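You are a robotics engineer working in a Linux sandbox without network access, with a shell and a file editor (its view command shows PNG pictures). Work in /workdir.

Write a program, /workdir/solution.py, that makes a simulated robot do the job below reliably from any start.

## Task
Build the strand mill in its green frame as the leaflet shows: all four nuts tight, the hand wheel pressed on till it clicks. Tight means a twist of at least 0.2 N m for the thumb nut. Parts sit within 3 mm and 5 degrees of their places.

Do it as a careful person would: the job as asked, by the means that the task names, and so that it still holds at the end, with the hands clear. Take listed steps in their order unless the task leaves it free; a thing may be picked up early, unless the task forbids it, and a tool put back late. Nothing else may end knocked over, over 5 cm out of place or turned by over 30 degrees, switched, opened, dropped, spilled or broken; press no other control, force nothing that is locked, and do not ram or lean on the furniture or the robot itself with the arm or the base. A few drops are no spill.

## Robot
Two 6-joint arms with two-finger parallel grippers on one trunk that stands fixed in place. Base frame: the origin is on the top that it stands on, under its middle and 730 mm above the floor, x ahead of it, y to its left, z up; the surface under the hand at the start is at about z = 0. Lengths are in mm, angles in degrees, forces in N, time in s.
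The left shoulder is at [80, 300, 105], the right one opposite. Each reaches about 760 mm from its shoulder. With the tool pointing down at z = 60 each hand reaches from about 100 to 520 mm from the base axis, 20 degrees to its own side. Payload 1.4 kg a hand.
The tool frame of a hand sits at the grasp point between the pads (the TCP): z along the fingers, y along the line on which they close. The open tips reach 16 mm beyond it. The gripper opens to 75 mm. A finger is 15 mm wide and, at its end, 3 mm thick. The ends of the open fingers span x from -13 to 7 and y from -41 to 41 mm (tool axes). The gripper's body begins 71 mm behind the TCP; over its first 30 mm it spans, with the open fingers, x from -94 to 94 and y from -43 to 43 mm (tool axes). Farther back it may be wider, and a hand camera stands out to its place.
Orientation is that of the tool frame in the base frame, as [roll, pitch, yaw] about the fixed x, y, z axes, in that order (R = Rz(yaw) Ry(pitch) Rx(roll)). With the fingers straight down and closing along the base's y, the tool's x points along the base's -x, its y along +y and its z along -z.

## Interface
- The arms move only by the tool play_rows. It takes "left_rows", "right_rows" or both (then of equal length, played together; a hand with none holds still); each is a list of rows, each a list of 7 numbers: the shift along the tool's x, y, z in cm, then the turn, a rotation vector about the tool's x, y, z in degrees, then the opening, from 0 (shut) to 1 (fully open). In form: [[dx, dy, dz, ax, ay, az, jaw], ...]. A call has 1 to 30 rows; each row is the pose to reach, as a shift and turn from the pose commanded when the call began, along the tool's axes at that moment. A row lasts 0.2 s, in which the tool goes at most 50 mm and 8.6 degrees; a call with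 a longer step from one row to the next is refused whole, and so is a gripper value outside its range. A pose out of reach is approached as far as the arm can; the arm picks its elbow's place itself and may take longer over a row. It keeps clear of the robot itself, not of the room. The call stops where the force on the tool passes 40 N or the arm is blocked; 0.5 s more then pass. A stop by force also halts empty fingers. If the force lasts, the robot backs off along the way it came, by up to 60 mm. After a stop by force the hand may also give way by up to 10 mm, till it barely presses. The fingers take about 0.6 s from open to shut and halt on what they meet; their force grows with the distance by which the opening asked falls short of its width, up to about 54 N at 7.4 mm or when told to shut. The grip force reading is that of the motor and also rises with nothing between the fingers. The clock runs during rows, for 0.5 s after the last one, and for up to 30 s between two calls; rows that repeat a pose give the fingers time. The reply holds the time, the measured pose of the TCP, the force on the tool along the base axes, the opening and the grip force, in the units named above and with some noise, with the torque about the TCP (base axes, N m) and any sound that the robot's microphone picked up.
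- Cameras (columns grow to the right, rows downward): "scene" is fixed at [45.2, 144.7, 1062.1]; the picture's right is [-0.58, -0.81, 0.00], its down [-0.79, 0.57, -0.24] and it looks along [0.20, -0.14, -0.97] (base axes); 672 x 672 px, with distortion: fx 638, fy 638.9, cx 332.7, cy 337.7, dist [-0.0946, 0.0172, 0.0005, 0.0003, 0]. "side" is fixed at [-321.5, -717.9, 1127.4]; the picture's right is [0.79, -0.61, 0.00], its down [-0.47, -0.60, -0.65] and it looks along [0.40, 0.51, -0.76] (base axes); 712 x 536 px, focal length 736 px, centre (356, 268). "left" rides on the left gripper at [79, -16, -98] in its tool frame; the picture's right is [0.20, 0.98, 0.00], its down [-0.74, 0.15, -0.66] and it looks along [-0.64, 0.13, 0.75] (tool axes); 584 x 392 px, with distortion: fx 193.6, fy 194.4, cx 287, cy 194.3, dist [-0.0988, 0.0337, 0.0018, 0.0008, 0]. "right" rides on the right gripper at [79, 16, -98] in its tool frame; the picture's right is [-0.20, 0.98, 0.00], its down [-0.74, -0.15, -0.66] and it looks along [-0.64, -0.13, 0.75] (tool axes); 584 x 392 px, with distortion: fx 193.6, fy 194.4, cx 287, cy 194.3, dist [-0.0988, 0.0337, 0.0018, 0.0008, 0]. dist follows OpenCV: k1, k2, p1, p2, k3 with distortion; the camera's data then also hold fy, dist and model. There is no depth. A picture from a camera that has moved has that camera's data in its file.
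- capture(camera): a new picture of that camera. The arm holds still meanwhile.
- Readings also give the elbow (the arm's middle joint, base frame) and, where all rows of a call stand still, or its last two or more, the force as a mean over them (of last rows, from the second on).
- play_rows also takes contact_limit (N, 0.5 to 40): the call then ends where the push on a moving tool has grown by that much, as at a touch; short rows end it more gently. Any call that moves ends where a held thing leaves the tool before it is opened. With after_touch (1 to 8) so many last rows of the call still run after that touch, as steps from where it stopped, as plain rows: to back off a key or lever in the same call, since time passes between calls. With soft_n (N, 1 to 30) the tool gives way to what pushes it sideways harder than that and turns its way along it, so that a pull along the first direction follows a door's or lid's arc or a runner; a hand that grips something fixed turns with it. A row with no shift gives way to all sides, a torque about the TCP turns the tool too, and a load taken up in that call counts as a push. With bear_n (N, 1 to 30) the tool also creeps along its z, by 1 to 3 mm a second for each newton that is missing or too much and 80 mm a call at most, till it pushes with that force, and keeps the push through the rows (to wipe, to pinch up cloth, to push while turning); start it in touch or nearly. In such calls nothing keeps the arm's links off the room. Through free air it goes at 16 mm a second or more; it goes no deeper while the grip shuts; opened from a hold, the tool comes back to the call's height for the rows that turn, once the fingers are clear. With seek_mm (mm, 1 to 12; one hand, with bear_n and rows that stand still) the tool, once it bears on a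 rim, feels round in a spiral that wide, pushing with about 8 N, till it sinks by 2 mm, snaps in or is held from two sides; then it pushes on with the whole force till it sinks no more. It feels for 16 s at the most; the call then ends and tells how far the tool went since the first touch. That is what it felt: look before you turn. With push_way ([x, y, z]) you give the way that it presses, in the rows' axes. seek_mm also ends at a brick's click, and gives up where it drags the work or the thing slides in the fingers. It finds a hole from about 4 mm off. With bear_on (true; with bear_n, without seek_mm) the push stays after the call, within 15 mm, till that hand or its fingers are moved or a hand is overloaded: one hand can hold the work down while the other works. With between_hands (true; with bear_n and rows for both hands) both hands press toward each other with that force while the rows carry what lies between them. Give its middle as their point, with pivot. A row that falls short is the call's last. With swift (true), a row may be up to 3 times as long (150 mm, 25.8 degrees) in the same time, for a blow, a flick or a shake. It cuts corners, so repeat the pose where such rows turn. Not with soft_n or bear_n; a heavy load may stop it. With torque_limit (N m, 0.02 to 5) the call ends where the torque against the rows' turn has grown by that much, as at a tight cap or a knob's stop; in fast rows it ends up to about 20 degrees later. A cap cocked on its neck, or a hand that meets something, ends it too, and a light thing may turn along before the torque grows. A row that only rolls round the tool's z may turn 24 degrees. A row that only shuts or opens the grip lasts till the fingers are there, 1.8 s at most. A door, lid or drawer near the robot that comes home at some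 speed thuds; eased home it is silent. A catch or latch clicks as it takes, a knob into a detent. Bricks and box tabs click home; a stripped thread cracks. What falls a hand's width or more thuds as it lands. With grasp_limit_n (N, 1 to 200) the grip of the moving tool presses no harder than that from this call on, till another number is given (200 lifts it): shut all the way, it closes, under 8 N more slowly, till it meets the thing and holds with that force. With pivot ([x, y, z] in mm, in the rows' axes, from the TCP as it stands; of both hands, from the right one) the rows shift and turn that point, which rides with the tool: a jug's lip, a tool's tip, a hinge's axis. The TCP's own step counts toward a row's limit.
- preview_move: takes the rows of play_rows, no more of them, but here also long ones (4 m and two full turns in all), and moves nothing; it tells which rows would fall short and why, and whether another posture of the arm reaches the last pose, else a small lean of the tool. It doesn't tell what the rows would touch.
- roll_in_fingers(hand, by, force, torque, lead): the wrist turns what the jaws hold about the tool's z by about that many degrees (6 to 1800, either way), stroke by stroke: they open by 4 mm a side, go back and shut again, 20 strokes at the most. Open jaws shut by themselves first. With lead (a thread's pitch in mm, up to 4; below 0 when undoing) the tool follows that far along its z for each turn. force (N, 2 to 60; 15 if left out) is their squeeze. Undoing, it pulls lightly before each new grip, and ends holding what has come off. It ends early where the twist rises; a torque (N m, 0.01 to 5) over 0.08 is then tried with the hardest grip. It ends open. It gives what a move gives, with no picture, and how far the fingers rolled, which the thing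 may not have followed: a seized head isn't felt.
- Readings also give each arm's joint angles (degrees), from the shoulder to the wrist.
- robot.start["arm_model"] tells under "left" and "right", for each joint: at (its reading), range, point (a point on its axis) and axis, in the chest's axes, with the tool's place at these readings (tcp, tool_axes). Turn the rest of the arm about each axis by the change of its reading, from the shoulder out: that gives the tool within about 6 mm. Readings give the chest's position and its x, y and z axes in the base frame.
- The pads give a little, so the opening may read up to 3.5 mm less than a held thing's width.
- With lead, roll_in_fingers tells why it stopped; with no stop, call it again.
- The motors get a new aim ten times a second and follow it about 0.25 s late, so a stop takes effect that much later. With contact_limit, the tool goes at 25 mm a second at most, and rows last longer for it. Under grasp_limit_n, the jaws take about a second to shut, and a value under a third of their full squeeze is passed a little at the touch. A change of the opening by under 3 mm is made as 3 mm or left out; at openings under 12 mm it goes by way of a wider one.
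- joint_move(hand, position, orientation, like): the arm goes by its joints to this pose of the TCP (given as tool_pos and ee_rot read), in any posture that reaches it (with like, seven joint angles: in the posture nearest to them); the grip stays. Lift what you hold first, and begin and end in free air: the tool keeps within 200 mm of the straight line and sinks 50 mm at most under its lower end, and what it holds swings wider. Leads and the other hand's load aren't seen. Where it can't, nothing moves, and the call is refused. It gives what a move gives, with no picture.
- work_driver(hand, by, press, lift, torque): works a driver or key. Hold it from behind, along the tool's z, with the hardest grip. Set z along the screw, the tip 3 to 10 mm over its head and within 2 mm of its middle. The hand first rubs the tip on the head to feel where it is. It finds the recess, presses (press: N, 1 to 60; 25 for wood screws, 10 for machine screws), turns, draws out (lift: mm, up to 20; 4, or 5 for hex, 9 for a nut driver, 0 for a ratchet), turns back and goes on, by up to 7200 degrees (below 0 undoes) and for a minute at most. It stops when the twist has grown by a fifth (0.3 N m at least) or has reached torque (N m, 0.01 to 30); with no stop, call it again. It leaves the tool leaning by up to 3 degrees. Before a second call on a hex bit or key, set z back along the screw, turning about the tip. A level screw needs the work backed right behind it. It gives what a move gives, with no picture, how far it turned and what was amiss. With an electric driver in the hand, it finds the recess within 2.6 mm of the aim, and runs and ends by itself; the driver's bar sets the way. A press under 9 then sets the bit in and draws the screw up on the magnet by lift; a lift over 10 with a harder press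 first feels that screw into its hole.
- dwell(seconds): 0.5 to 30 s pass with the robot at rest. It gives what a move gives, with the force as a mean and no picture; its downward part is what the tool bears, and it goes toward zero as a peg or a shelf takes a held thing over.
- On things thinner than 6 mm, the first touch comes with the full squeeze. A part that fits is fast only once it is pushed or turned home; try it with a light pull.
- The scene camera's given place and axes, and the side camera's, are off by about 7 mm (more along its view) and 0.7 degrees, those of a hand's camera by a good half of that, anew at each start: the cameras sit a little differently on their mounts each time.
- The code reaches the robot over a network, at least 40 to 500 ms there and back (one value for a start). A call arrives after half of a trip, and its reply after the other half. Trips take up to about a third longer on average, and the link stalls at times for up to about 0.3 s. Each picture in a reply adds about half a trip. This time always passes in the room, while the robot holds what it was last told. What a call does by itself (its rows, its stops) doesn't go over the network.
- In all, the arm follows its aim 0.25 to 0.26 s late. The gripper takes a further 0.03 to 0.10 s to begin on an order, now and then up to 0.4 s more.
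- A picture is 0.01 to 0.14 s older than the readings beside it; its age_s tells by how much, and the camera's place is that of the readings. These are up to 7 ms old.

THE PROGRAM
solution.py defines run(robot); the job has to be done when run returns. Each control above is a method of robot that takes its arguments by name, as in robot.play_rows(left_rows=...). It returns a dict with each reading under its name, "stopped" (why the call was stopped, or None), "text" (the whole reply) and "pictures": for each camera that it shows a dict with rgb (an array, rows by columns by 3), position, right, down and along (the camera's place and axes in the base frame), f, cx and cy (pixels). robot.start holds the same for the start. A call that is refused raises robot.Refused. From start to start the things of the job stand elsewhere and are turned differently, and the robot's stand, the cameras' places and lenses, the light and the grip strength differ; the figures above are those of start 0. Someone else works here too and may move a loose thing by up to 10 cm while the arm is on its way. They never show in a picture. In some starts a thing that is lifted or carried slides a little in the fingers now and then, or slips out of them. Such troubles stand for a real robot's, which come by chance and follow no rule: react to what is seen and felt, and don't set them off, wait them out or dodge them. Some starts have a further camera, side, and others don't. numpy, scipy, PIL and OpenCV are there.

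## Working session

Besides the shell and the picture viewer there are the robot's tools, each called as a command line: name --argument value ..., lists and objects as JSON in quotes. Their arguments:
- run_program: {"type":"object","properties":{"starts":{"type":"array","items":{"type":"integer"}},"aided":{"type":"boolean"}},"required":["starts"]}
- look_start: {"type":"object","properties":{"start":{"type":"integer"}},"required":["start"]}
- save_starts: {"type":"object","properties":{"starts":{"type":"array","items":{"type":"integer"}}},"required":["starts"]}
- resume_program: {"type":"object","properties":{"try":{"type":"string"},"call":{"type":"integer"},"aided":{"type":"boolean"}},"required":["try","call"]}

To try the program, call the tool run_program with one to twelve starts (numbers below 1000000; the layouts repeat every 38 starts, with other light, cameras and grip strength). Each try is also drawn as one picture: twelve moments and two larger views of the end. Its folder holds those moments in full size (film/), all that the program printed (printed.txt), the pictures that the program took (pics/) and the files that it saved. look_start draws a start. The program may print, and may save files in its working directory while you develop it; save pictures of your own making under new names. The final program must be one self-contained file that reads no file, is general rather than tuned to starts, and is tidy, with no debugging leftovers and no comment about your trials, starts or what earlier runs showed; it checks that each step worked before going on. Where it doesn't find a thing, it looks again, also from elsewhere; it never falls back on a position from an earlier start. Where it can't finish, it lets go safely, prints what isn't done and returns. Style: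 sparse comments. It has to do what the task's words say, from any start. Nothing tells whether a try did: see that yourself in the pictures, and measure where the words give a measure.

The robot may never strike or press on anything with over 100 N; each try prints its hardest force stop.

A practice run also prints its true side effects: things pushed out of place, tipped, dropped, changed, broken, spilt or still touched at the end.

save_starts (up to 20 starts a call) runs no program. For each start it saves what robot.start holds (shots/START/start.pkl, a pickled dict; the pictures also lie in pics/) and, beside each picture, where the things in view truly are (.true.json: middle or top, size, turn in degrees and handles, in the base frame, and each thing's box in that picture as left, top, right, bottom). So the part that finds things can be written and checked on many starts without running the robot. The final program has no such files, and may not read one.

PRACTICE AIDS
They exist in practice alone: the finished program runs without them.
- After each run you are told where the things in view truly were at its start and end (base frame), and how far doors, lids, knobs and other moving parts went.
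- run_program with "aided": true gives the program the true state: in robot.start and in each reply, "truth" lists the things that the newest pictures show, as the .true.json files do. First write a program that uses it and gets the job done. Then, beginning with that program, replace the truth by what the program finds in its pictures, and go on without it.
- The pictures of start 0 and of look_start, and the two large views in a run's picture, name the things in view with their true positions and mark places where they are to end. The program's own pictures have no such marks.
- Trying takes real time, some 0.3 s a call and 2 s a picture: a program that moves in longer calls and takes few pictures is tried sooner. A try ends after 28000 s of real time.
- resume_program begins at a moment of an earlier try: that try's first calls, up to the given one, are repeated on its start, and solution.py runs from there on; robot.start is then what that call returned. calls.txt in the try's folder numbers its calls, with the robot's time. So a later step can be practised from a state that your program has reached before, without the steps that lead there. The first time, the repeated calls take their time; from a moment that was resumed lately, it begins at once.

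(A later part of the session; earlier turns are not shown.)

```bash
cd /workdir/dev; cat arm.py bench.py
```

```text
# ---------------------------------------------------------------- one arm

class Trouble(Exception):
    """A step did not go as it should."""


class Arm:
    """Moves an arm in the mill's axes, and learns from its pictures how the hand differs from its readings."""

    # Doubt in: the foot, the hand on its flange, what is left over nearby; per joint offset, sag, gain and play.
    DOUBT = np.array([(16, 16, 6, 0.8, 0.8, 1.5), (1.5, 1.5, 1.5, 0.4, 0.4, 0.7), (0.5, 0.5, 0.5, 0.15, 0.15, 0.15),
                      (1, 2, 2, 2, 2, 2), (0, 0.25, 0.3, 0.4, 1.5, 0), (0.2, 1, 0.4, 0.4, 1, 0.2),
                      (0.04, 0.02, 0.02, 0.02, 0.04, 0.02)], float).ravel()
    USUAL = np.array([0, 10, 0, -30, 0, 0.0])

    def __init__(self, robot, name):
        self.robot, self.name, self.side = robot, name, 1 if name == "left" else -1
        x, y, _ = np.add(robot.start["arm_model"][name]["point"][0], robot.start["chest position"])
        self.base = self.origin = flat(x, y)
        self.x, self.P = np.zeros(42), np.diag(self.DOUBT ** 2)
        self.x[[36, 40]] = -0.07
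        self.q, self.play, self.trim = None, np.zeros(6), np.zeros(6)
        self.part = self.grip = self.width = None
        self.sounds = []
        self.parked = np.array([62.0 * self.side, -35, 0, -14, 0, 0])
        self.note(robot.start)
        self.aim, self.jaw = self.read, self.gap
        shot = Shot(robot.start["pictures"][name])
        self.lens = self.listed_lens = inv(self.read) @ shot.T
        self.find_fingers(shot)

    def find_fingers(self, shot):
        T = inv(self.lens)
        scene = [(placed(FINGERS[-1][:3], pose(-EY * self.gap / 2)) + placed(FINGERS[1][:3], pose(EY * self.gap / 2)), T),
                 ([box((-94, 4), pm(60), (-101, -60), "finger")], T)]
        fit = Fit(shot, scene, 0, adjoint(self.listed_lens) @ spread(4, 0.4), (16, 10, 6, 4, 3, 2, 2), inv(self.listed_lens))
        print(self.name, 'fingers %.2f' % fit.score, inv(fit.T)[:3, 3] - self.listed_lens[:3, 3])  #D
        if fit.score > 0.3:
            self.lens = inv(fit.T)

    def note(self, reply):
        self.reply, self.gap = reply, reply[self.name + "_finger_gap"]
        self.force = np.array(reply.get(self.name + "_mean force", reply[self.name + "_ft_force"]), float)
        self.sounds += [reply["heard"]] if reply.get("heard") else []
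        self.torque = np.array(reply[self.name + "_wrist_torque"], float)
        turned = Rotation.from_euler("xyz", reply[self.name + "_ee_rot"], degrees=True).as_matrix()
        self.moved_to(pose(reply[self.name + "_tool_pos"], turned))

    def moved_to(self, read):
        q = joints(inv(self.base) @ read)
        if self.q is not None:
            step = q - self.q
            self.play = np.clip(self.play + np.sign(step) * np.maximum(np.abs(step) - 0.06, 0) / 0.08, -1, 1)
            keep = np.ones(42)
            keep[12:18] = np.exp(-norm(step) / 25)
            self.x *= keep
            self.P = self.P * np.outer(keep, keep) + np.diag((1 - keep ** 2) * self.DOUBT ** 2)
        self.read, self.q = read, q

    def bend(self, q, x):
        """What to add to read joint angles."""
        offset, sag, gain, play = np.moveaxis(x[..., 18:].reshape(*x.shape[:-1], 4, 6), -2, 0)
        torque = gravity(q, self.part.kind.mass if self.part else 0) - (0, 8, 5.5, 0.3, 0, 0)
        return offset + sag * torque + gain * np.radians(q - self.USUAL) + play * self.play

    def tool_for(self, x):
        return self.origin @ twist(x[..., :6]) @ chain(self.q + self.bend(self.q, x))[..., 6, :, :] @ twist(
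            x[..., 6:12] + x[..., 12:18])

    @property
    def tool(self):
        return self.tool_for(self.x)

    @property
    def foot(self):
        return self.origin @ twist(self.x[:6])

    def solve(self, tools, rough=False):
        """The readings at which the hand would truly be in these poses."""
        true = joints(inv(self.foot) @ tools @ inv(twist(self.x[6:12] + self.x[12:18])))
        if rough:
            return true - self.x[18:24] - self.x[30:36] * np.radians(true - self.USUAL)
        return true - self.bend(true - self.bend(true, self.x), self.x)

    def body(self, parked=False):
        links = self.foot @ chain(self.parked if parked else joints(inv(self.foot) @ self.tool))
        return [(LIMBS[k], links[k]) for k in range(5)] + hand_scene(links[6], self.gap) + [(WRIST, links[6])]

    def run(self, qs, jaws=None, **options):
        """Plays one row for each set of joint angles."""
        jaws = np.full(len(qs), self.jaw) if jaws is None else jaws
        poses = self.base @ chain(np.clip(qs, LOWEST - (0, 20, 10, 0, 0, 0) + 0.3, HIGHEST - 0.3))[:, 6]
        for k in range(0, len(poses), 30):
            steps = untwist(inv(self.aim) @ poses[k:k + 30]) * (0.1, 0.1, 0.1, 1, 1, 1)
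            rows = np.c_[steps, np.clip(np.array(jaws[k:k + 30]) / 75, 0, 1)]
            self.note(self.robot.play_rows(**{self.name + "_rows": rows.tolist()}, **options))
            self.aim, self.jaw = poses[k:k + 30][-1], jaws[k:k + 30][-1]
            if self.reply["stopped"]:
                self.aim, self.trim = self.read, np.zeros(6)
                if "torque_limit" not in options and "contact_limit" not in options:
                    raise Trouble(f"the {self.name} arm was stopped: {self.reply['stopped']}")
                return self.reply["stopped"]

    def follow(self, qs, pace=42, **options):
        """Goes along a line of joint angles at so many mm a row, and more gently near its ends."""
        qs = np.vstack([joints(inv(self.base) @ self.aim), qs])
        qs = np.vstack([np.linspace(a, b, int(np.abs(b - a).max()) + 2)[1:] for a, b in zip(qs, qs[1:])])
        tools = chain(np.vstack([joints(inv(self.base) @ self.aim), qs]))[:, 6]
        steps = untwist(inv(tools[:-1]) @ tools[1:])
        length, angle = norm(steps[:, :3], axis=1), norm(steps[:, 3:], axis=1)
        gone = np.cumsum(length + angle)
        speed = np.minimum(pace, 6 + 0.7 * np.minimum(gone, gone[-1] - gone))
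        clock = np.r_[0, np.cumsum(np.maximum(length / speed, angle / np.minimum(8, speed / 2)) + 1e-6)]
        ticks = np.linspace(0, clock[-1], int(clock[-1]) + 2)[1:]
        qs = np.vstack([joints(inv(self.base) @ self.aim), qs])
        rows = np.column_stack([np.interp(ticks, clock, column) for column in qs.T])
        return self.run(np.vstack([rows, rows[-1]]), **options)

    def slide(self, goal, pace=20, **options):
        """Moves the hand straight to a pose."""
        start = self.tool
        step = untwist(inv(start) @ goal)
        shares = np.linspace(0, 1, int(norm(step) / 8) + 2)[1:, None]
        return self.follow(self.solve(start @ twist(step * shares)) + self.trim, pace, **options)

    def reach(self, goal, within=1.0, tries=4, pace=20):
        """Slides to a pose and makes up for what the joints lack."""
        for k in range(tries):
            self.slide(goal, pace)
            miss = untwist(inv(goal) @ self.tool)
            if max(norm(miss[:3]), norm(miss[3:]) * 0.7) < within or k == tries - 1:
                return miss
            self.trim = np.clip(self.trim + 0.7 * (self.solve(goal) - self.q), -3, 3)

    def set_jaw(self, gap, rows=2, **options):
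        return self.run(np.tile(joints(inv(self.base) @ self.aim), (rows, 1)), np.full(rows, float(gap)), **options)

    def may_reach(self, tool):
        """Asks the robot whether its own body is in the way of a pose."""
        q = self.solve(tool)
        poses = self.base @ chain(np.array([(self.q[0], -10, 20, -25, 0, 0), (q[0], -10, 40, -35, 0, q[5]), q]))[:, 6]
        rows = np.c_[untwist(inv(self.aim) @ poses) * (0.1, 0.1, 0.1, 1, 1, 1), np.full(3, self.jaw / 75)]
        return "row 3" not in self.robot.preview_move(**{self.name + "_rows": rows.tolist()})["text"]

    def holds(self):
        return self.part is not None and self.gap > self.width - 4.5

    def look(self):
        shot = Shot(self.robot.capture(camera=self.name)["pictures"][self.name])
        self.moved_to(shot.T @ inv(self.listed_lens))
        shot.T = self.tool @ self.lens
        return shot

    def in_view(self, held=True):
        """What of the hand, and in it, the camera sees."""
        T = inv(self.lens)
        return hand_scene(T, self.gap) + ([(self.part.kind.solids, T @ self.grip)] if self.part and held else [])

    def sight(self, shot, solids, T, others, reaches, free=np.zeros((6, 1)), start=None, least=0.3):
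        """Fits a thing, free to have the given twists, and learns from it; the fit gets the thing's pose."""
        def seen(x, at):
            return inv(self.tool_for(x) @ self.lens) @ at

        expected = seen(self.x, T)
        H = untwist(inv(expected) @ seen(self.x + 0.01 * np.eye(42), T)).T / 0.01
        noise = spread(0.25, 0.08) ** 2
        S = H @ self.P @ H.T + free @ free.T + noise
        fit = Fit(shot, [(solids, expected if start is None else start)] + list(others), 0,
                  np.linalg.cholesky(S), reaches, expected)
        fit.place = shot.T @ fit.T
        fit.good = fit.score > (least / 2.5 if fit.agree > 0.6 else least) and fit.count > 12 and fit.surprise < 9
        if fit.good:
            pull, x = np.zeros(6), self.x
            for _ in range(3):
                fit.place = T @ twist(free @ free.T @ pull)
                pull += np.linalg.solve(S, untwist(inv(seen(x, fit.place)) @ fit.T) - noise @ pull)
                x = self.x + self.P @ H.T @ pull
            info = fit.info * min(1, 80 / fit.count)
            gain = self.P @ H.T
            self.x, self.P = x, self.P - gain @ info @ inv(np.eye(6) + S @ info) @ gain.T
            self.P = (self.P + self.P.T) / 2
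            shot.T = self.tool @ self.lens
        return fit

# ---------------------------------------------------------------- what is where

KIT = {BRASS: 4, SPACER: 2, NUT: 4, WHEEL: 1, STEEL: 1, RED: 1, BAR: 2, GUIDE: 1}
SWINGS = 62, 100, 20


class Part:
    def __init__(self, kind, T, holder=None, merit=0.0):
        self.kind, self.T, self.holder, self.merit = kind, T, holder, merit
        self.state, self.seen_by = "loose", None


def lean(heading_, forward):
    return rot(EZ * heading_) @ rot(-EY * forward) @ DOWN


def posture_cost(q):
    room = leeway(q)
    return np.where(room > 3.5, (np.maximum(14 - room, 0) / 4) ** 2, np.inf)


class Bench:
    """The arms, what stands on the table, and ways round it."""

    def __init__(self, robot):
        self.robot = robot
        self.arms = [Arm(robot, name) for name in ("left", "right")]
        self.parts, self.holders, self.shots, self.fallen, self.mirages = [], {}, [], set(), []
        self.leaflet = self.overhead = None
        self.margin = 25.0
        self.random = np.random.default_rng(0)

    def robot_items(self, but=None, parked=False):
        centre = np.mean([arm.foot @ inv(arm.base) for arm in self.arms], 0)
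        items = [(MAST, flat(*centre[:2, 3], 0, heading(centre)))]
        items += [(FOOT, flat(*arm.foot[:2, 3], 0, heading(arm.foot))) for arm in self.arms]
        return items + [item for arm in self.arms if arm is not but for item in arm.body(parked)]

    def things(self, but=()):
        items = [(holder.solids, T) for holder, T in self.holders.items()]
        return items + [(p.kind.solids, p.T) for p in self.parts if p.state != "held" and p not in but]

    def room(self, arm, but=(), now=False):
        """What an arm has to keep clear of: now, or with the other arm parked."""
        items = [(solids, T, self.margin) for solids, T in [(FRAME, np.eye(4))] + self.things(but)]
        items += [(solids, T, 3.0 + self.margin) for solids, T in self.robot_items(arm, parked=not now)]
        wall = ([box((90, 300), pm(330), (0, 270))], np.eye(4), 0.0)
        return Room(items + [wall if self.leaflet is None else (LEAFLET, self.leaflet, 8.0 + self.margin)], 2.5 * self.margin)

    def around(self, shot, but=(), frame=True):
        """The things that may hide others in a shot."""
        view = inv(shot.T)
        return [(solids, view @ T) for solids, T in [(FRAME, np.eye(4))] * frame + self.things(but)]

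    def hide(self, shot, arm=None):
        view = inv(shot.T)
        shot.hidden |= silhouette(shot, [(solids, view @ T) for solids, T in self.robot_items(arm)], 3)
        if arm:
            body = [box((-94, 8), pm(75), (-130, -55), "finger")]
            shot.hidden |= silhouette(shot, arm.in_view() + [(body, inv(arm.lens))], 2)
        return shot

    def in_reach(self, p):
        near = min(norm(p[:2] - arm.foot[:2, 3]) for arm in self.arms)
        at = carry(self.arms[0].base @ inv(self.arms[0].foot), p)
        return near < 680 and at[0] > -20 and norm(p[:2]) < 540

    # ------------------------------------------------------------ getting about

    def travel(self, arm, goal, jaw=None):
        """Takes the hand, and what it holds, round everything to a pose."""
        jaw = arm.jaw if jaw is None else jaw
        gap, held = max(arm.gap, jaw), arm.part and (arm.part.kind.solids, arm.grip)
        room, foot = self.room(arm, now=True), arm.foot
        ends = np.array([arm.tool, goal])
        slack = room.clearance(arm, ends, gap, held, fine=False)
        nodes = list(joints(inv(foot) @ ends))
        for T, q in zip(ends, nodes[:2]):
            nodes += [joints(inv(foot) @ shifted(T, EZ * dz)) for dz in (20, 45, 80)]
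            nodes += [joints(inv(foot) @ T @ pose(-EZ * dz)) for dz in (30, 70)]
            nodes += [q - (0, back, 0, 0, 0, 0) for back in (10, 20, 35)]
            nodes += [(q[0], -25, 0, -15, 0, roll) for roll in (0, q[5])]

        def line(a, b):
            return np.linspace(a, b, int(np.abs((b - a) * (2, 2, 1.5, 1, 1, 0.6)).max() / 3.5) + 2)

        def free(a, b, wide):
            tools = foot @ chain(line(a, b))[:, 6]
            away = np.array([norm(untwist(inv(T) @ tools), axis=1) for T in ends])
            need = np.minimum(wide, (slack[:, None] - 1.5 + 0.14 * away).min(0))
            return (room.clearance(arm, tools, gap, held, False, need) >= need).all()

        for wide in (16, 16, 10, 6):
            nodes = nodes[:2] + [np.array(q, float) for q in nodes[2:] if leeway(np.array(q)) > 6]
            cost = norm((np.array(nodes)[:, None] - np.array(nodes)) * (1.5, 1.5, 1.2, 0.8, 0.8, 0.6), axis=2) + 4
            known = set()
            while True:
                before = dijkstra(cost, indices=1, return_predecessors=True)[1]
                if before[0] < 0:
                    break
                path = [0]
                while path[-1] != 1:
                    path.append(before[path[-1]])
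                for a, b in zip(path, path[1:]):
                    if (a, b) not in known and not free(nodes[a], nodes[b], wide):
                        cost[a, b] = cost[b, a] = 0
                        break
                    known.add((a, b))
                else:
                    qs = np.vstack([line(nodes[a], nodes[b])[1:] for a, b in zip(path, path[1:])])
                    arm.jaw = jaw
                    arm.trim *= bool(arm.part)
                    return arm.follow(arm.solve(foot @ chain(qs)[:, 6]) + arm.trim)
            nodes += list(np.array(nodes)[self.random.integers(2, size=24)]
                          + self.random.normal((0, -15, 0, 0, 0, 0), (12, 15, 15, 15, 15, 25), (24, 6)))
        raise Trouble(f"no free way for the {arm.name} arm")

    def park(self, arm):
        if np.abs(arm.q - arm.parked).max() > 10:
            self.travel(arm, arm.foot @ chain(arm.parked)[6])

    def use(self, arm):
        for other in self.arms:
            if other is not arm:
                self.park(other)

    def viewpoints(self, arm, point, distance, clear=14):
        """Poses, best first and each with its cost, from which the hand's camera sees a point well."""
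        bearing = np.degrees(np.arctan2(*(point - arm.foot[:3, 3])[1::-1]))
        ray = unit(np.array([-0.36, 0.1 * arm.side, 1]))
        tools, costs = [], []
        for swing, forward, share in itertools.product(range(-100, 101, 20), range(-10, 51, 10), (0.85, 1, 1.25, 1.6, 2.1)):
            R = lean(bearing + swing, forward)
            tools.append(pose(point - R @ (arm.lens[:3, 3] + ray * distance * share), R))
            costs.append((swing / 50) ** 2 + ((forward - 10) / 16) ** 2 + (np.log(share) / 0.2) ** 2)
        tools = np.array(tools)
        costs = np.array(costs) + posture_cost(arm.solve(tools, rough=True))
        room = self.room(arm)
        held = arm.part and (arm.part.kind.solids, arm.grip)
        for k in np.argsort(costs)[:np.isfinite(costs).sum()]:
            eye = carry(tools[k], arm.lens[:3, 3])
            screened = norm(point[:2]) > 40 and hull(FRAME).distance(np.linspace(eye, point, 50), 12) < 10
            if not screened and room.clearance(arm, tools[k], 75, held, False, clear)[0] >= clear:
                yield costs[k], tools[k]

    def look_at(self, arm, point, distance, skip=0):
        for _, T in itertools.islice(self.viewpoints(arm, point, distance), skip, None):
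            self.use(arm)
            self.travel(arm, T, None if arm.part else 75)
            return self.hide(arm.look(), arm)

    # ------------------------------------------------------------ looking round

    def sight_frame(self, arm, shot):
        """Sets the arm's calibration by the frame, if a shot shows enough of it."""
        others = arm.in_view() + self.around(shot, frame=False)
        before = arm.tool  #D
        fit = arm.sight(shot, FRAME, np.eye(4), others, (5, 3, 2, 2), least=0.4) if self.margin < 10 else None
        if fit is None or not fit.good:
            start = cover(shot, FRAME, inv(shot.T), 45 if self.margin > 10 else 15)[2]
            fit = arm.sight(shot, FRAME, np.eye(4), others, (20, 14, 9, 6, 4, 3, 2, 2), start=start, least=0.4)
        print('  frame %s %.2f n%.0f s%.1f' % (arm.name, fit.score, fit.count, fit.surprise), fit.good, self.robot.n, untwist(inv(before) @ arm.tool))  #D
        NOTE('frame', shot, fit)  #D
        return fit.good

    def from_above(self, swing):
        """A picture of the scene camera, with the folded arms swung so far outward."""
        for arm in self.arms:
            if abs(arm.q[0] - swing * arm.side) > 5:
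                arm.follow([(swing * arm.side, *arm.parked[1:])])
        shot = Shot(self.robot.capture(camera="scene")["pictures"]["scene"])
        if self.overhead is not None:
            shot.T = self.overhead
        return self.hide(shot)

    def find_mill(self):
        """Lifts the arms out of the way and finds the frame in the scene camera."""
        for arm in self.arms:
            back = min(range(0, 60, 5), key=lambda d: abs(chain(arm.q - (0, d, 0, 0, 0, 0))[6, 2, 3] - 340))
            high = arm.q - (0, back, 0, 0, 0, 0)
            arm.follow([high, (high[0], *arm.parked[1:]), arm.parked])
        for swing in SWINGS:
            shot = self.from_above(swing)
            points = blobs(shot, "green", 30, 12, 90, lambda p: self.in_reach(p) and abs(p[1]) < 450)
            fit = best_fit(shot, FRAME, np.eye(4), points[:6], range(-90, 91, 10), 50, loose=3)
            if fit and fit.score > 0.35:
                for arm in self.arms:
                    arm.origin = inv(fit.place) @ arm.base
                shot.T = self.overhead = inv(fit.T)
                return shot
        raise Trouble("the green frame is not to be seen")

    def spot_leaflet(self):
        T, merit = find_leaflet(self.shots)
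        print('leaflet', T[:2, 3], heading(T), merit)  #D
        if merit > 0.55:
            self.leaflet = T

    def spot_things(self, shot):
        """Adds the holders and loose parts in a shot that are not known yet."""
        view, hidden = inv(shot.T), shot.hidden.copy()

        def plain(p):
            far = norm(shot.T[:3, 3] - p)
            return self.in_reach(p) and shot.T[2, 3] - p[2] > 0.42 * far and far < 2.4 * shot.focal[0]

        if self.leaflet is not None:
            shot.hidden |= silhouette(shot, [(LEAFLET, view @ self.leaflet)], 2)
        shot.hidden |= silhouette(shot, self.around(shot), 2)
        for holder in HOLDERS:
            fit = holder not in self.holders and find_holder(shot, holder, plain)
            if fit and fit.score > 0.3 and fit.share > 0.3:
                self.holders[holder] = fit.place
                self.parts += [Part(kind, fit.place @ T, holder) for kind, T in holder.parts]
                shot.hidden |= silhouette(shot, [(holder.full, fit.T)], 3)
                print('holder', holder.paint, fit.place[:2, 3], heading(fit.place), '%.2f %.2f' % (fit.score, fit.share))  #D
        for paint, z, least, most, kinds in SORTS:
            fallen = bool(self.fallen & set(kinds))
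            for point in blobs(shot, paint, z, least, most, plain) if set(kinds) & set(self.missing()) or paint == "brass" else ():
                taken = [p.T[:2, 3] for p in self.parts if p.state == "loose"] + self.mirages
                if all(norm(p - point[:2]) > 26 for p in taken):
                    for fit in identify(shot, kinds, point, fallen, self.around(shot))[:1]:
                        if fit.score > (0.2 if paint == "brass" else 0.45 if fallen else 0.6) and fit.share > 0.12:
                            self.parts.append(Part(fit.kind, fit.place, merit=fit.score))
                            print('part', fit.kind.name, fit.place[:3, 3], round(heading(fit.place)), fit.place[2, 2], '%.2f' % fit.score)  #D
        shot.hidden = hidden

    def in_plain_view(self, shot, part):
        points = carry(inv(shot.T) @ part.T, part.kind.corners[::max(1, len(part.kind.corners) // 12)] * 0.8)
        uv = shot.pixels(points)
        if points[:, 2].min() < 30 or norm(points[0]) > 2 * shot.focal[0] or not shot.shows(uv, 10).all():
            return False
        screens = self.around(shot, [part]) + [(LEAFLET, inv(shot.T) @ self.leaflet)] * (self.leaflet is not None)
        column, row = uv.astype(int).T
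        return ((cast(screens, unit(points))[0] > norm(points, axis=1)) & ~shot.hidden[row, column]).mean() > 0.85

    def review(self, shot):
        """Brings the loose parts that a shot shows up to date."""
        for part in list(self.parts):
            if part.state == "loose" and not part.holder and part.kind.paint != "steel" and self.in_plain_view(shot, part):
                rest = pose(EZ * part.T[2, 3], part.T[:3, :3])
                _, share, T = next(guesses(shot, part.kind.solids, rest, part.T[:3, 3], [0], 14, np.zeros(3)))
                if share > 0.12:
                    part.T = T
                else:
                    self.parts.remove(part)
                    say('gone', part.kind.name, part.T[:3, 3], '%.2f' % share, self.robot.n)  #D
        self.spot_things(shot)

    def missing(self):
        return [h for h in HOLDERS if h not in self.holders] + [
            kind for kind, count in KIT.items() if sum(p.kind is kind for p in self.parts) < count]

    def sweep(self, enough):
        """Looks over the table with the hands' cameras."""
        for reach, bearings in ((270, (0, 40, -40, 80, -85)), (450, (0, 30, -30, 60, -60)), (150, (20, -30, 70, -80))):
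            for arm, bearing in itertools.product(self.arms, bearings):
                if enough():
                    return
                shot = self.look_at(arm, carry(arm.foot @ flat(0, 0, 0, bearing * arm.side), (reach, 0, 0)), 270)
                if shot:
                    self.review(shot)

    def search(self, enough):
        for swing in SWINGS:
            if not enough():
                if swing == SWINGS[0]:
                    self.use(None)
                self.review(self.from_above(swing))
        self.sweep(enough)

    def survey(self):
        self.shots = [self.find_mill()]
        self.spot_leaflet()
        self.spot_things(self.shots[0])
        for margin, distance, skips in ((25, 300, (0,)), (6, 250, (0, 6, 14))):
            self.margin = margin
            for arm in self.arms:
                for skip in skips:
                    shot = self.look_at(arm, np.array([0, 0, 60.0]), distance, skip)
                    if shot and self.sight_frame(arm, shot) and margin < 10:
                        self.shots.append(shot)
        self.margin = 0.0
        self.spot_leaflet()
        for shot in self.shots:
            if self.missing():
                self.spot_things(shot)
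        self.search(lambda: not self.missing())
```

```bash
cd /workdir/dev; cat plan.py job.py
```

```text
# ---------------------------------------------------------------- choosing how to take a part

LIFT = 32.0
SKEWS = twist(np.array([(0, 0, 0, a, b, c) for a, b in ((0, 0), (11, 0), (-11, 0), (0, 11), (0, -11)) for c in (0, 15, -15)], float))


class Seat:
    """Where a part belongs. Distances count back against the way in: where the part meets the seat's mouth,
    where it is clear of the frame, and from where it may slide home alone."""

    def __init__(self, name, kind, T, mouth, clear, fall=0.0, way=-EZ):
        self.name, self.kind, self.T, self.mouth, self.clear, self.fall, self.way = name, kind, T, mouth, clear, fall, way
        self.part = None

    def out(self, T, distance):
        return shifted(T, -self.way * distance)


def seats():
    """The leaflet's steps in order, each a list of places to fill."""
    towers = (("left", TOWER_Y), ("right", -TOWER_Y))
    return [
        [Seat(f"lower {n} brass block", BRASS, pose((0, y, 58.3)), 83, 99, 24) for n, y in towers],
        [Seat("steel roller", STEEL, pose((0, 0, 71)), 15, 86, 6)],
        [Seat(f"{n} spacer block", SPACER, pose((0, y, 86.8)), 57, 73, 12) for n, y in towers],
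        [Seat("red roller", RED, pose((0, 0, 102)), 15, 56, 3)],
        [Seat(f"upper {n} brass block", BRASS, pose((0, y, 115.3), rot(OVER)), 26, 42, 9) for n, y in towers],
        [Seat(f"{n} clamp bar", BAR, pose((0, y, 132.3)), 19, 33, 6) for n, y in towers],
        [Seat(f"{m} {n} thumb nut", NUT, pose((x, y, 144.3)), 11, 27) for m, x in (("back", STUD_X), ("front", -STUD_X))
         for n, y in towers],
        [Seat("hand wheel", WHEEL, pose((0, SHAFT_END - 9.5, 71), rot((90, 0, 0))), 15, 31, way=EY)],
        [Seat("strand guide", GUIDE, pose((POCKET_X, 0, 57)), 16, 31, 6)]]


def tightness(room):
    return np.where(room > 1.2, np.maximum(8 - room, 0) ** 2 / 7, np.inf)


def opening(width):
    return min(75.0, width + 16)


class Ends:
    """The grasps of a part at one end of a move: costs by posture at once, and by room as they are asked for."""

    def __init__(self, arm, room, kind, T, seat=None, held=False, skews=SKEWS[:1]):
        self.arm, self.room, self.kind, self.seat = arm, room, kind, seat
        self.grasps, self.widths, self.extra = (inv(arm.grip)[None], [arm.width], 0) if held else (
            kind.grasps, kind.widths, kind.costs)
        self.same = np.tile(kind.same, (len(skews), 1, 1))
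        self.poses = pose(T[:3, 3]) @ np.repeat(skews, len(kind.same), 0) @ pose(R=T[:3, :3]) @ self.same
        self.tools = self.poses[:, None] @ self.grasps
        down, ahead = -self.tools[..., 2, 2], -self.tools[..., 2, 0]
        self.costs = np.where(down > 0.2, (np.degrees(np.arccos(np.clip(down, -1, 1))) / 28) ** 2, np.inf)
        if seat and seat.kind is WHEEL:
            wrist = levers(arm.solve(self.tools, rough=True), seat.way @ arm.foot[:3, :3])[..., 3:]
            self.costs = self.costs / 4 + (norm(wrist, axis=-1) / 0.06) ** 2
        self.costs += 8 * ramp(ahead, -0.1, -0.7) + np.repeat(norm(untwist(skews), axis=1), len(kind.same))[:, None]
        self.cramp = own_room(inv(arm.foot) @ self.tools)
        self.costs += np.where(self.cramp > 2, 14 * ramp(self.cramp, 40, 0), np.inf)
        way, marks = (seat.way, (0, seat.mouth + 4, seat.clear)) if seat else (-EZ, (0, LIFT))
        tools = self.tools[down > 0.2]
        self.costs[down > 0.2] += np.max([posture_cost(arm.solve(shifted(tools, -way * d), rough=True)) for d in marks], 0)
        self.checked, self.falls = np.zeros(self.costs.shape, bool), np.zeros(self.costs.shape)

    def check(self, k, g):
        T, width, seat = self.tools[k, g], self.widths[g], self.seat
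        self.checked[k, g] = True
        if not seat:
            tools = np.array([shifted(T, EZ * z) for z in (1.5, 15, LIFT)])
            self.costs[k, g] += tightness(self.room.clearance(self.arm, tools, opening(width) - 4, enough=1.2).min())
            self.costs[k, g] += 20 * ramp(self.room.distance(SIGHT_LINE, tools).min(), 4, -1)
            if self.costs[k, g] < np.inf and self.cramp[k, g] < 40 and not self.arm.may_reach(shifted(T, -3 * EZ)):
                self.costs[self.cramp < self.cramp[k, g] + 1] += 3
                self.costs[k, g] = np.inf
            return
        heights = np.r_[np.arange(0, seat.fall + 1, 3), np.linspace(seat.fall, seat.clear, 5)[1:]]
        tools = np.array([seat.out(T, d) for d in heights])
        enough = np.where(heights >= seat.fall, 1.2, -np.inf)
        rooms = np.minimum.accumulate(self.room.clearance(self.arm, tools, width + 6, enough=enough)[::-1])[::-1]
        costs = (tightness(rooms) + heights / 3)[heights <= seat.fall]
        self.costs[k, g] += costs.min()
        self.falls[k, g] = heights[costs.argmin()]


class Move:
    """The cheapest grasp that suits both ends; grasp is the hand's pose in the part, T the part's at the far end."""

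    def __init__(self, part=None, pick=None, put=None, budget=np.inf):
        self.cost, self.part = np.inf, part
        ends = [end for end in (put, pick) if end]
        while ends:
            total = sum(end.costs.min(0) for end in ends) + put.extra
            g = total.argmin()
            if not total[g] < budget:
                break
            ways = [end.costs[:, g].argmin() for end in ends]
            unchecked = [(end, k) for end, k in zip(ends, ways) if not end.checked[k, g]]
            if unchecked:
                unchecked[0][0].check(unchecked[0][1], g)
                continue
            same = pick.same[ways[1]] if pick else np.eye(4)
            self.cost, self.arm, self.seat, self.width = total[g], put.arm, put.seat, put.widths[g]
            self.grip, self.T, self.fall = inv(same @ put.grasps[g]), put.poses[ways[0]] @ inv(same), put.falls[ways[0], g]
            self.grasp = inv(part.T) @ pick.tools[ways[1], g] if pick else None
            break

    def __lt__(self, other):
        return self.cost < other.cost


class Planner(Bench):
    def stations(self, part, arms, count=4):
        """Free places on the table that suit these arms."""
        spots = carry(self.arms[0].origin @ inv(self.arms[0].base), np.mgrid[130:431:25, -400:401:25, 12:13].reshape(3, -1).T)
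        items = [(FRAME, np.eye(4))] + self.things([part]) + self.robot_items(parked=True)
        items += [(LEAFLET, self.leaflet)] * (self.leaflet is not None)
        free = np.min([hull(solids).distance(carry(inv(T), spots)[:, None], 200) for solids, T in items], 0)
        free -= min(45, norm(part.kind.corners, axis=1).max())
        cost = np.where(free > 14, (np.maximum(70 - free, 0) / 25) ** 2, np.inf) + 6 * ramp(norm(spots, axis=1), 190, 110)
        cost += sum(((norm(spots[:, :2] - arm.foot[:2, 3], axis=1) - 290) / 70) ** 2 for arm in arms)
        chosen = []
        for k in np.argsort(cost)[:np.isfinite(cost).sum()]:
            if len(chosen) < count and all(norm(spots[k] - p) > 60 for p in chosen):
                chosen.append(spots[k])
        return chosen

    def direct(self, parts, empty, arms):
        """The best move of one of the parts straight into one of the empty seats."""
        best = Move()
        for part, arm in itertools.product(parts, arms):
            room = self.room(arm, [part])
            pick = None if arm.part else Ends(arm, room, part.kind, part.T)
            for seat in empty:
                best = min(best, Move(part, pick, Ends(arm, room, part.kind, seat.T, seat, not pick), best.cost))
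        return best

    def relay(self, part, empty, budget=np.inf, onward=True, skews=SKEWS[:1]):
        """The best move to a place on the table from which the part can go on to a seat (or at least lies anew)."""
        kind, best = part.kind, Move()
        rooms = {arm: self.room(arm, [part]) for arm in self.arms}
        firsts = [arm for arm in self.arms if arm.part is part] or self.arms
        picks = {arm: None if arm.part else Ends(arm, rooms[arm], kind, part.T, skews=skews) for arm in firsts}
        puts = {arm: [Ends(arm, rooms[arm], kind, seat.T, seat) for seat in empty] for arm in self.arms if onward}
        options = []
        for first, second in itertools.product(firsts, self.arms):
            if picks[first] and not np.isfinite(picks[first].costs).any():
                continue
            for spot, rest in itertools.product(self.stations(part, {first, second}), kind.rests):
                turned = np.abs((part.T @ kind.same)[:, 2, :3] @ rest[2, :3] - 1).min() > 0.3
                for yaw in range(0, 1 if kind is WHEEL else 360, 30):
                    T = flat(*spot[:2], 0, yaw) @ rest
                    if rooms[first].distance(kind.solids, shifted(T, EZ * 10)[None], False)[0] < 9:
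                        continue
                    down = Ends(first, rooms[first], kind, T, held=not picks[first])
                    up = down if second is first and picks[first] else Ends(second, rooms[second], kind, T)
                    bound = (down.costs.min(0) + (picks[first].costs.min(0) if picks[first] else 0) + down.extra).min()
                    extra = 30.0 * (turned if onward else not turned)
                    rest_bound = min((up.costs.min(0) + put.costs.min(0) + up.extra).min() for put in puts[second]) if onward else 0
                    options.append((bound + rest_bound + extra, rest_bound + extra, extra, first, second, down, up))
        for bound, later, extra, first, second, down, up in sorted(options, key=lambda o: o[0]):
            if not bound < min(budget, best.cost) - 1:
                break
            move = Move(part, picks[first], down, min(budget, best.cost) - later)
            if move.cost < np.inf:
                move.cost += extra
                if onward:
                    move.cost += min(Move(part, up, put, min(budget, best.cost) - move.cost) for put in puts[second]).cost
                best = min(best, move)
        return best

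    def plan(self, parts, empty):
        best = self.direct(parts, empty, [arm for arm in self.arms if arm.part] or self.arms)
        for limit, onward, skews in ((24, True, SKEWS[:1]), (50, True, SKEWS), (999, False, SKEWS)):
            for part in parts:
                if best.cost > limit:
                    move = self.relay(part, empty, best.cost - 12, onward, skews)
                    move.cost += 12
                    best = min(best, move)
        return best

# ---------------------------------------------------------------- taking a part and setting it in

TIGHT, NUT_OPENING = 0.2, 38.0


class Handler(Planner):
    def locate(self, arm, part, shot, reach=14):
        """Fits a loose part near where it is thought to be."""
        solids, view = part.kind.solids, inv(shot.T)
        if part.holder:
            self.locate_holder(arm, part.holder, shot, reach)
        others = arm.in_view() + self.around(shot, [part])
        start = None if part.holder or part.kind.paint == "steel" else cover(shot, solids, view @ part.T, reach)[2]
        before = arm.tool  #D
        fit = arm.sight(shot, solids, part.T, others, (4, 3, 2, 2), table_doubt(part.T, *(2, 2) * bool(part.holder), loose=0), start)
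        print('  locate %s %.2f a%.2f n%.0f s%.1f' % (part.kind.name, fit.score, fit.agree, fit.count, fit.surprise), fit.good, self.robot.n, untwist(inv(part.T) @ fit.place)[[0, 1, 5]], untwist(inv(before) @ arm.tool))  #D
        NOTE('locate', shot, fit)  #D
        if fit.good:
            part.T = fit.place
        return fit.good

    def locate_holder(self, arm, holder, shot, reach):
        T, parts = self.holders[holder], [p for p in self.parts if p.holder is holder]
        solids = holder.solids + [s for p in parts for s in placed(p.kind.solids, inv(T) @ p.T)]
        start = cover(shot, solids, inv(shot.T) @ T, reach)[2] if reach > 14 else None
        fit = arm.sight(shot, solids, T, arm.in_view(), (7, 5, 3, 2, 2), table_doubt(T, reach / 4, 1, 0), start, 0.25)
        print('  holder %.2f a%.2f n%.0f s%.1f' % (fit.score, fit.agree, fit.count, fit.surprise), fit.good, untwist(inv(T) @ fit.place)[[0, 1, 5]])  #D
        NOTE('holder', shot, fit)  #D
        if fit.good:
            self.holders[holder] = fit.place
            for part in parts:
                part.T = fit.place @ inv(T) @ part.T

    def recognise(self, part, shot):
        """Makes out anew what a loose part is and how it lies."""
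        kinds = [kind for kind in KIT if kind.paint == part.kind.paint]
        fits = []
        for tumbled in (False, True):
            if not fits or fits[0].score < 0.5 or self.fallen & set(kinds):
                fits = identify(shot, kinds, part.T[:3, 3], tumbled, self.around(shot, [part]), 20)
        print('  recognise', [(f.kind.name[:5], '%.2f %.0f %.2f %.1f' % (f.score, f.merit, getattr(f, 'ribs', 0), f.place[2, 2])) for f in fits[:3]])  #D
        if fits and fits[0].score > 0.3:
            part.kind, part.T = fits[0].kind, fits[0].place
            self.parts = [p for p in self.parts if p is part or p.state != "loose" or norm(p.T[:3, 3] - part.T[:3, 3]) > 15]
            return True

    def inspect(self, arm, part):
        """Looks at a part and its neighbours from near by; a part that is not there is forgotten."""
        for skip in (0, 10):
            shot = self.look_at(arm, part.T[:3, 3], 190, skip)
            if shot is None:
                raise Trouble(f"the {arm.name} hand cannot look at the {part.kind.name}")
            if (part.holder or self.recognise(part, shot)) and self.locate(arm, part, shot, 25 if part.holder else 4):
                part.seen_by = arm
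                return self.review(shot)
            self.review(shot)
            if part not in self.parts:
                return
        self.parts.remove(part)
        self.mirages.append(part.T[:2, 3])
        say('mirage', part.kind.name, part.T[:3, 3], self.robot.n)  #D

    def see_grip(self, arm, shot, slid=False):
        """Fits the held part; a free fit is believed only where it is clearly the better one."""
        solids, T = arm.part.kind.solids, inv(arm.lens) @ arm.grip
        others = arm.in_view(False) + self.around(shot)
        axes = adjoint(inv(arm.grip))
        fit = Fit(shot, [(solids, T)] + others, 0, axes @ np.diag([1, 0.2, 1, 0.2, 0.3, 0.2]), (3, 2, 2))
        free = Fit(shot, [(solids, T)] + others, 0, axes @ np.diag([5, 0.3, 5, 0.6, 10, 0.6]), (9, 6, 4, 3, 2, 2))
        print('  grip %.2f n%.0f s%.1f' % (fit.score, fit.count, fit.surprise), self.robot.n, untwist(arm.lens @ fit.T @ inv(arm.grip)), 'free %.2f n%.0f' % (free.score, free.count), untwist(arm.lens @ free.T @ inv(arm.grip)))  #D
        if free.count > 1.3 * fit.count + 5 or slid and free.count > fit.count:
            fit = free
            say('slid', arm.part.kind.name, self.robot.n, untwist(arm.lens @ free.T @ inv(arm.grip)))  #D
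        NOTE('grip', shot, fit)  #D
        arm.grip = arm.lens @ fit.T
        return fit.score > 0.25

    def pick(self, move):
        arm, part = move.arm, move.part
        part.seen_by = None
        self.use(arm)
        self.travel(arm, shifted(part.T @ move.grasp, EZ * LIFT), opening(move.width))
        for height, within, reach in ((LIFT, 0, 14), (20, 1.5, 5), (0, 1.0, 3)):
            if within and norm(arm.reach(shifted(part.T @ move.grasp, EZ * height), within)[:3]) > 4:
                raise Trouble(f"the {arm.name} hand does not get to the {part.kind.name}")
            if not self.locate(arm, part, self.hide(arm.look(), arm), reach):
                raise Trouble(f"the {part.kind.name} is not where it was")
        arm.set_jaw(0, 3, grasp_limit_n=200)
        print('  gap', arm.gap, move.width, arm.reply[arm.name + '_finger_force'])  #D
        if not -4.5 < arm.gap - move.width < 2:
            raise Trouble(f"the fingers did not get hold of the {part.kind.name}")
        grip = inv(arm.tool) @ part.T
        across = move.grip[1, :3]
        skew = np.degrees(np.cross(grip[:3, :3] @ across, EY))
        arm.grip = pose((grip[0, 3], move.grip[1, 3], grip[2, 3]), rot(skew) @ grip[:3, :3])
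        arm.part, arm.width, part.state, part.holder = part, move.width, "held", None
        arm.slide(shifted(arm.tool, EZ * LIFT))
        self.see_grip(arm, arm.look(), norm(skew) > 6)

    def let_go(self, arm, width, state):
        part = arm.part
        arm.set_jaw(min(75, width), 3)
        part.T, part.state, arm.part = arm.tool @ arm.grip, state, None

    def set_down(self, move):
        arm, part = move.arm, move.part
        self.travel(arm, shifted(move.T, EZ * LIFT) @ inv(arm.grip))
        self.see_grip(arm, arm.look())
        arm.reach(shifted(move.T, EZ * 8) @ inv(arm.grip), 1.5)
        for height in range(3, -14, -2):
            arm.slide(shifted(move.T, EZ * height) @ inv(arm.grip), 4)
            if (arm.tool @ arm.grip)[2, 3] - move.T[2, 3] - height > 2.5:
                break
        arm.slide(shifted(move.T, EZ * (height + 1.5)) @ inv(arm.grip), 4)
        say('set down', part.kind.name, move.T[:2, 3], height, self.robot.n)  #D
        self.let_go(arm, arm.width + 4, "loose")
        arm.set_jaw(opening(arm.width))
        part.T = move.T
        arm.slide(shifted(arm.tool, EZ * LIFT))

    def hover(self, move, height, within):
        arm = move.arm
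        miss = arm.reach(move.seat.out(move.T, height) @ inv(arm.grip), within)
        shot = self.hide(arm.look(), arm)
        if not self.sight_frame(arm, shot) or not self.see_grip(arm, shot):
            say('unsure over', move.seat.name, self.robot.n)  #D
        print('  hover', height, miss, '->', untwist(pose(-move.T[:3, 3]) @ arm.tool @ arm.grip @ inv(move.T) @ pose(move.T[:3, 3])))  #D

    def press(self, arm, seat, T, height, pace=4):
        """Asks for the held part to come so near its seat; gives how far it trails."""
        goal = seat.out(T, height)
        arm.slide(goal @ inv(arm.grip), pace)
        lag = goal[:3, 3] - (arm.tool @ arm.grip)[:3, 3]
        print('  press %.1f' % height, 'lag', lag, 'force', arm.force, self.robot.n)  #D
        return lag

    def feel_in(self, arm, seat, T):
        """Pecks at the seat's mouth, always at the likeliest place left, till the part goes in; gives the seat as felt."""
        spots = np.mgrid[-5:5.1:0.5, -5:5.1:0.5].reshape(2, -1).T @ (EX, np.cross(seat.way, EX))
        chance, offset = np.exp(-(norm(spots, axis=1) / 2.2) ** 2), np.zeros(3)
        for _ in range(18):
            for height in seat.mouth - np.arange(1.5, 12, 2.5):
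                lag = self.press(arm, seat, shifted(T, offset), height)
                behind = lag @ seat.way
                met = offset - lag + seat.way * behind
                if seat.mouth - height - behind > (3.3 if seat.kind is NUT else 6):
                    return shifted(T, met)
                if behind > 2.5:
                    break
            chance *= 1 - 0.9 * np.exp(-(norm(spots - met, axis=1) / 1.2) ** 2)
            offset = spots[chance.argmax()]
            say('peck', seat.name, met, '%.1f' % (height + behind - seat.mouth), self.robot.n)  #D
            arm.reach(seat.out(shifted(T, offset), seat.mouth + 2.5) @ inv(arm.grip), 0.6, 3)
        raise Trouble(f"the {seat.name} does not go in")

    def approach(self, move):
        arm, seat = move.arm, move.seat
        self.travel(arm, seat.out(move.T, seat.clear) @ inv(arm.grip))
        self.hover(move, seat.clear, 1.5)
        if seat.clear > seat.mouth + 30:
            self.hover(move, seat.clear - 10, 1.0)
        self.hover(move, seat.mouth + 5, 0.7)

    def insert(self, move):
        arm, seat, part = move.arm, move.seat, move.part
        self.approach(move)
        n = self.robot.n  #D
        felt = self.feel_in(arm, seat, move.T)
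        print(seat.name, arm.name, 'felt', felt[:2, 3] - move.T[:2, 3], 'in', self.robot.n - n)  #D
        low = move.fall or -2
        for height in np.linspace(seat.mouth - 10, low, int((seat.mouth - low) / 12) + 2)[1:]:
            self.press(arm, seat, felt, height, 8)
        self.let_go(arm, arm.width + 6, "placed")
        part.T, seat.part = move.T, part
        arm.slide(seat.out(felt, seat.clear) @ inv(arm.grip))
        self.check(arm, seat)

    def check(self, arm, seat):
        shot, part = self.hide(arm.look(), arm), seat.part
        self.sight_frame(arm, shot)
        view = inv(shot.T)
        doubt = adjoint(pose(R=part.T[:3, :3].T)) @ np.diag([*(0.5 + 3 * np.abs(seat.way)), 0.5, 0.5, 0.5])
        fit = Fit(shot, [(part.kind.solids, view @ part.T)] + arm.in_view() + self.around(shot, [part]), 0, doubt, (5, 3, 2, 2))
        print('  check %.2f n%.0f' % (fit.score, fit.count), (shot.T @ fit.T)[:3, 3] - part.T[:3, 3], self.robot.n)  #D
        NOTE('check', shot, fit)  #D

    # ------------------------------------------------------------ the nuts

    def stroke(self, arm, seat):
        """The longest clockwise turn of the hand round a stud, as a row of poses."""
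        room, centre = self.room(arm, [seat.part]), seat.T[:3, 3] + EZ * 5
        bearing = np.degrees(np.arctan2(*(centre - arm.foot[:3, 3])[1::-1]))
        options = []
        for forward in range(0, 46, 5):
            tools = np.array([pose(centre, lean(bearing + swing, forward)) @ pose(EZ * (PAD - TIP))
                              for swing in np.arange(120, -121, -7.5)])
            fine = leeway(arm.solve(tools, rough=True)) > 9
            for z in (0, 20):
                fine &= room.clearance(arm, shifted(tools, EZ * z), NUT_OPENING) > 1.5
            for good, run in itertools.groupby(range(len(tools)), fine.__getitem__):
                run = list(run)
                spare = max(0, len(run) - 19) // 2
                if good:
                    options.append((min(len(run), 19) - forward / 8, tools[run[spare:spare + 19]]))
        tools = max(options, key=lambda option: option[0], default=(0, []))[1]
        if len(tools) < 5:
            raise Trouble(f"the {arm.name} hand has no room to turn the {seat.name}")
        return tools

    def tighten(self, arm, seat):
        """Runs a nut down its stud, stroke by stroke, till the wrist feels well over the twist asked for."""
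        tools = self.stroke(arm, seat)
        print('stroke', seat.name, arm.name, len(tools), 'lean %.0f' % np.degrees(np.arccos(-tools[0][2, 2])))  #D
        self.travel(arm, shifted(tools[0], EZ * 20), NUT_OPENING)
        self.check(arm, seat)
        arm.reach(tools[0], 1.0)
        idle, twists, snug = [0.0], [0.0], False
        for count in range(9 * 48 // (len(tools) - 1)):
            arm.set_jaw(0, grasp_limit_n=32)
            if not 21 < arm.gap < 28:
                raise Trouble(f"the fingers missed the {seat.name}")
            qs, at = arm.solve(shifted(tools, -EZ)) + arm.trim, 0
            if not snug:
                snug = arm.follow(qs, torque_limit=0.2) or arm.torque[2] - np.median(idle) > 0.2
                at = norm(qs - arm.q, axis=1).argmin()
                idle += [arm.torque[2]] * (not snug)
                print('  stroke', count, at, arm.gap, arm.force, arm.torque, (arm.tool @ pose(EZ * 10))[:3, 3] - seat.T[:3, 3], self.robot.n)  #D
            while snug and at + 1 < len(qs):
                at += 1
                arm.follow(qs[at:at + 1])
                twists.append(arm.torque[2] - np.median(idle))
                print('  twist', at, arm.gap, arm.force, arm.torque, (arm.tool @ pose(EZ * 10))[:3, 3] - seat.T[:3, 3], self.robot.n)  #D
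                if min(twists[-2:]) > 2 * TIGHT:
                    print('tight after', count, 'strokes', np.array(twists[-5:]), 'idle %.2f' % np.median(idle), self.robot.n)  #D
                    arm.set_jaw(NUT_OPENING)
                    arm.slide(shifted(arm.tool, EZ * 30))
                    return
            snug = snug and (twists[-1] > 0.15 or len(twists) < 4)
            if count == 0:
                self.sight_frame(arm, self.hide(arm.look(), arm))
            arm.set_jaw(NUT_OPENING)
            arm.follow(arm.solve(tools[at::-1]) + arm.trim)
        raise Trouble(f"the {seat.name} does not get tight")

    def screw_on(self, move):
        arm, seat = move.arm, move.seat
        felt = self.feel_in(arm, seat, move.T)
        print(seat.name, arm.name, 'felt', felt[:2, 3] - move.T[:2, 3])  #D
        self.press(arm, seat, felt, 3.5)
        self.press(arm, seat, felt, 5.5)
        seat.part = arm.part
        self.let_go(arm, NUT_OPENING, "placed")
        seat.part.T = seat.out(move.T, 5.7)
        arm.slide(shifted(arm.tool, EZ * 20))
        self.tighten(arm, seat)
        seat.part.T = move.T
        self.check(arm, seat)

    # ------------------------------------------------------------ the wheel

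    def press_on(self, move):
        """Slides the wheel on, then pushes along the shaft, harder and harder, till it clicks."""
        arm, seat = move.arm, move.seat
        felt = self.feel_in(arm, seat, move.T)
        print(seat.name, arm.name, 'felt', felt[:3, 3] - move.T[:3, 3])  #D
        arm.sounds.clear()
        for height in range(4, -9, -2):
            if self.press(arm, seat, felt, height) @ seat.way > 2.5:
                break
        q = arm.solve(shifted(arm.tool, seat.way))
        for push in np.arange(3, 36, 2.5):
            if arm.sounds or norm(arm.force) > 35:
                break
            arm.follow([q + arm.trim + levers(q, seat.way @ arm.foot[:3, :3]) * push / STIFFNESS], 6)
            print('  push', push, arm.force, arm.torque, (arm.tool @ arm.grip)[:3, 3] - move.T[:3, 3], arm.sounds, self.robot.n)  #D
        print('wheel', arm.sounds, arm.force, 'push', push, (arm.tool @ arm.grip)[:3, 3] - move.T[:3, 3])  #D
        arm.follow([arm.q + arm.trim], 6)
        if not arm.sounds:
            raise Trouble("the hand wheel does not click")
        seat.part = arm.part
        self.let_go(arm, opening(arm.width), "placed")
        seat.part.T = move.T
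        arm.slide(seat.out(arm.tool, seat.clear))
        self.check(arm, seat)


# ---------------------------------------------------------------- the job

class Job(Handler):
    def __init__(self, robot):
        super().__init__(robot)
        self.steps, self.sought = seats(), []

    def fetch(self, empty):
        """Finds, looks at and picks up a part for one of the seats."""
        def parts():
            return [p for p in self.parts if p.state == "loose" and p.kind is empty[0].kind]

        for _ in range(12):
            if self.missing() not in ([], self.sought) or not parts():
                self.search(lambda: not self.missing())
                self.sought = self.missing()
            if not parts():
                raise Trouble(f"no {empty[0].kind.name} is to be seen")
            move = self.plan(parts(), empty)
            seen = [p for p in parts() if p.seen_by]
            if seen and move.part not in seen:
                other = self.plan(seen, empty)
                move = other if other.cost < move.cost + 6 else move
            if move.cost == np.inf:
                raise Trouble(f"no way to take a {empty[0].kind.name}")
            print('plan', move.part.kind.name, move.part.T[:3, 3], move.arm.name, move.seat and move.seat.name, '%.0f' % move.cost, move.fall)  #D
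            if move.part.seen_by is move.arm:
                self.pick(move)
                return move
            self.inspect(move.arm, move.part)
        raise Trouble(f"no {empty[0].kind.name} stays where it is seen")

    def with_grip(self, move, empty):
        """The rest of a move, given how the part lies in the hand."""
        arm, part = move.arm, move.part
        rest = Move(part, None, Ends(arm, self.room(arm), part.kind, move.T, move.seat, True))
        return rest if rest.cost < np.inf else self.plan([part], empty)

    def advance(self, empty):
        move = self.with_grip(self.fetch(empty), empty)
        if move.cost == np.inf:
            raise Trouble("no way to put down what the hand holds")
        if not move.seat:
            self.set_down(move)
        elif move.part.kind is NUT:
            self.approach(move)
            self.screw_on(move)
        elif move.part.kind is WHEEL:
            self.approach(move)
            self.press_on(move)
        else:
            self.insert(move)

    def build(self):
        for step in self.steps:
            for attempt in range(12):
                empty = [seat for seat in step if not seat.part]
                if not empty:
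                    break
                self.advance(empty)
                mark(self, 'done')  #D
```

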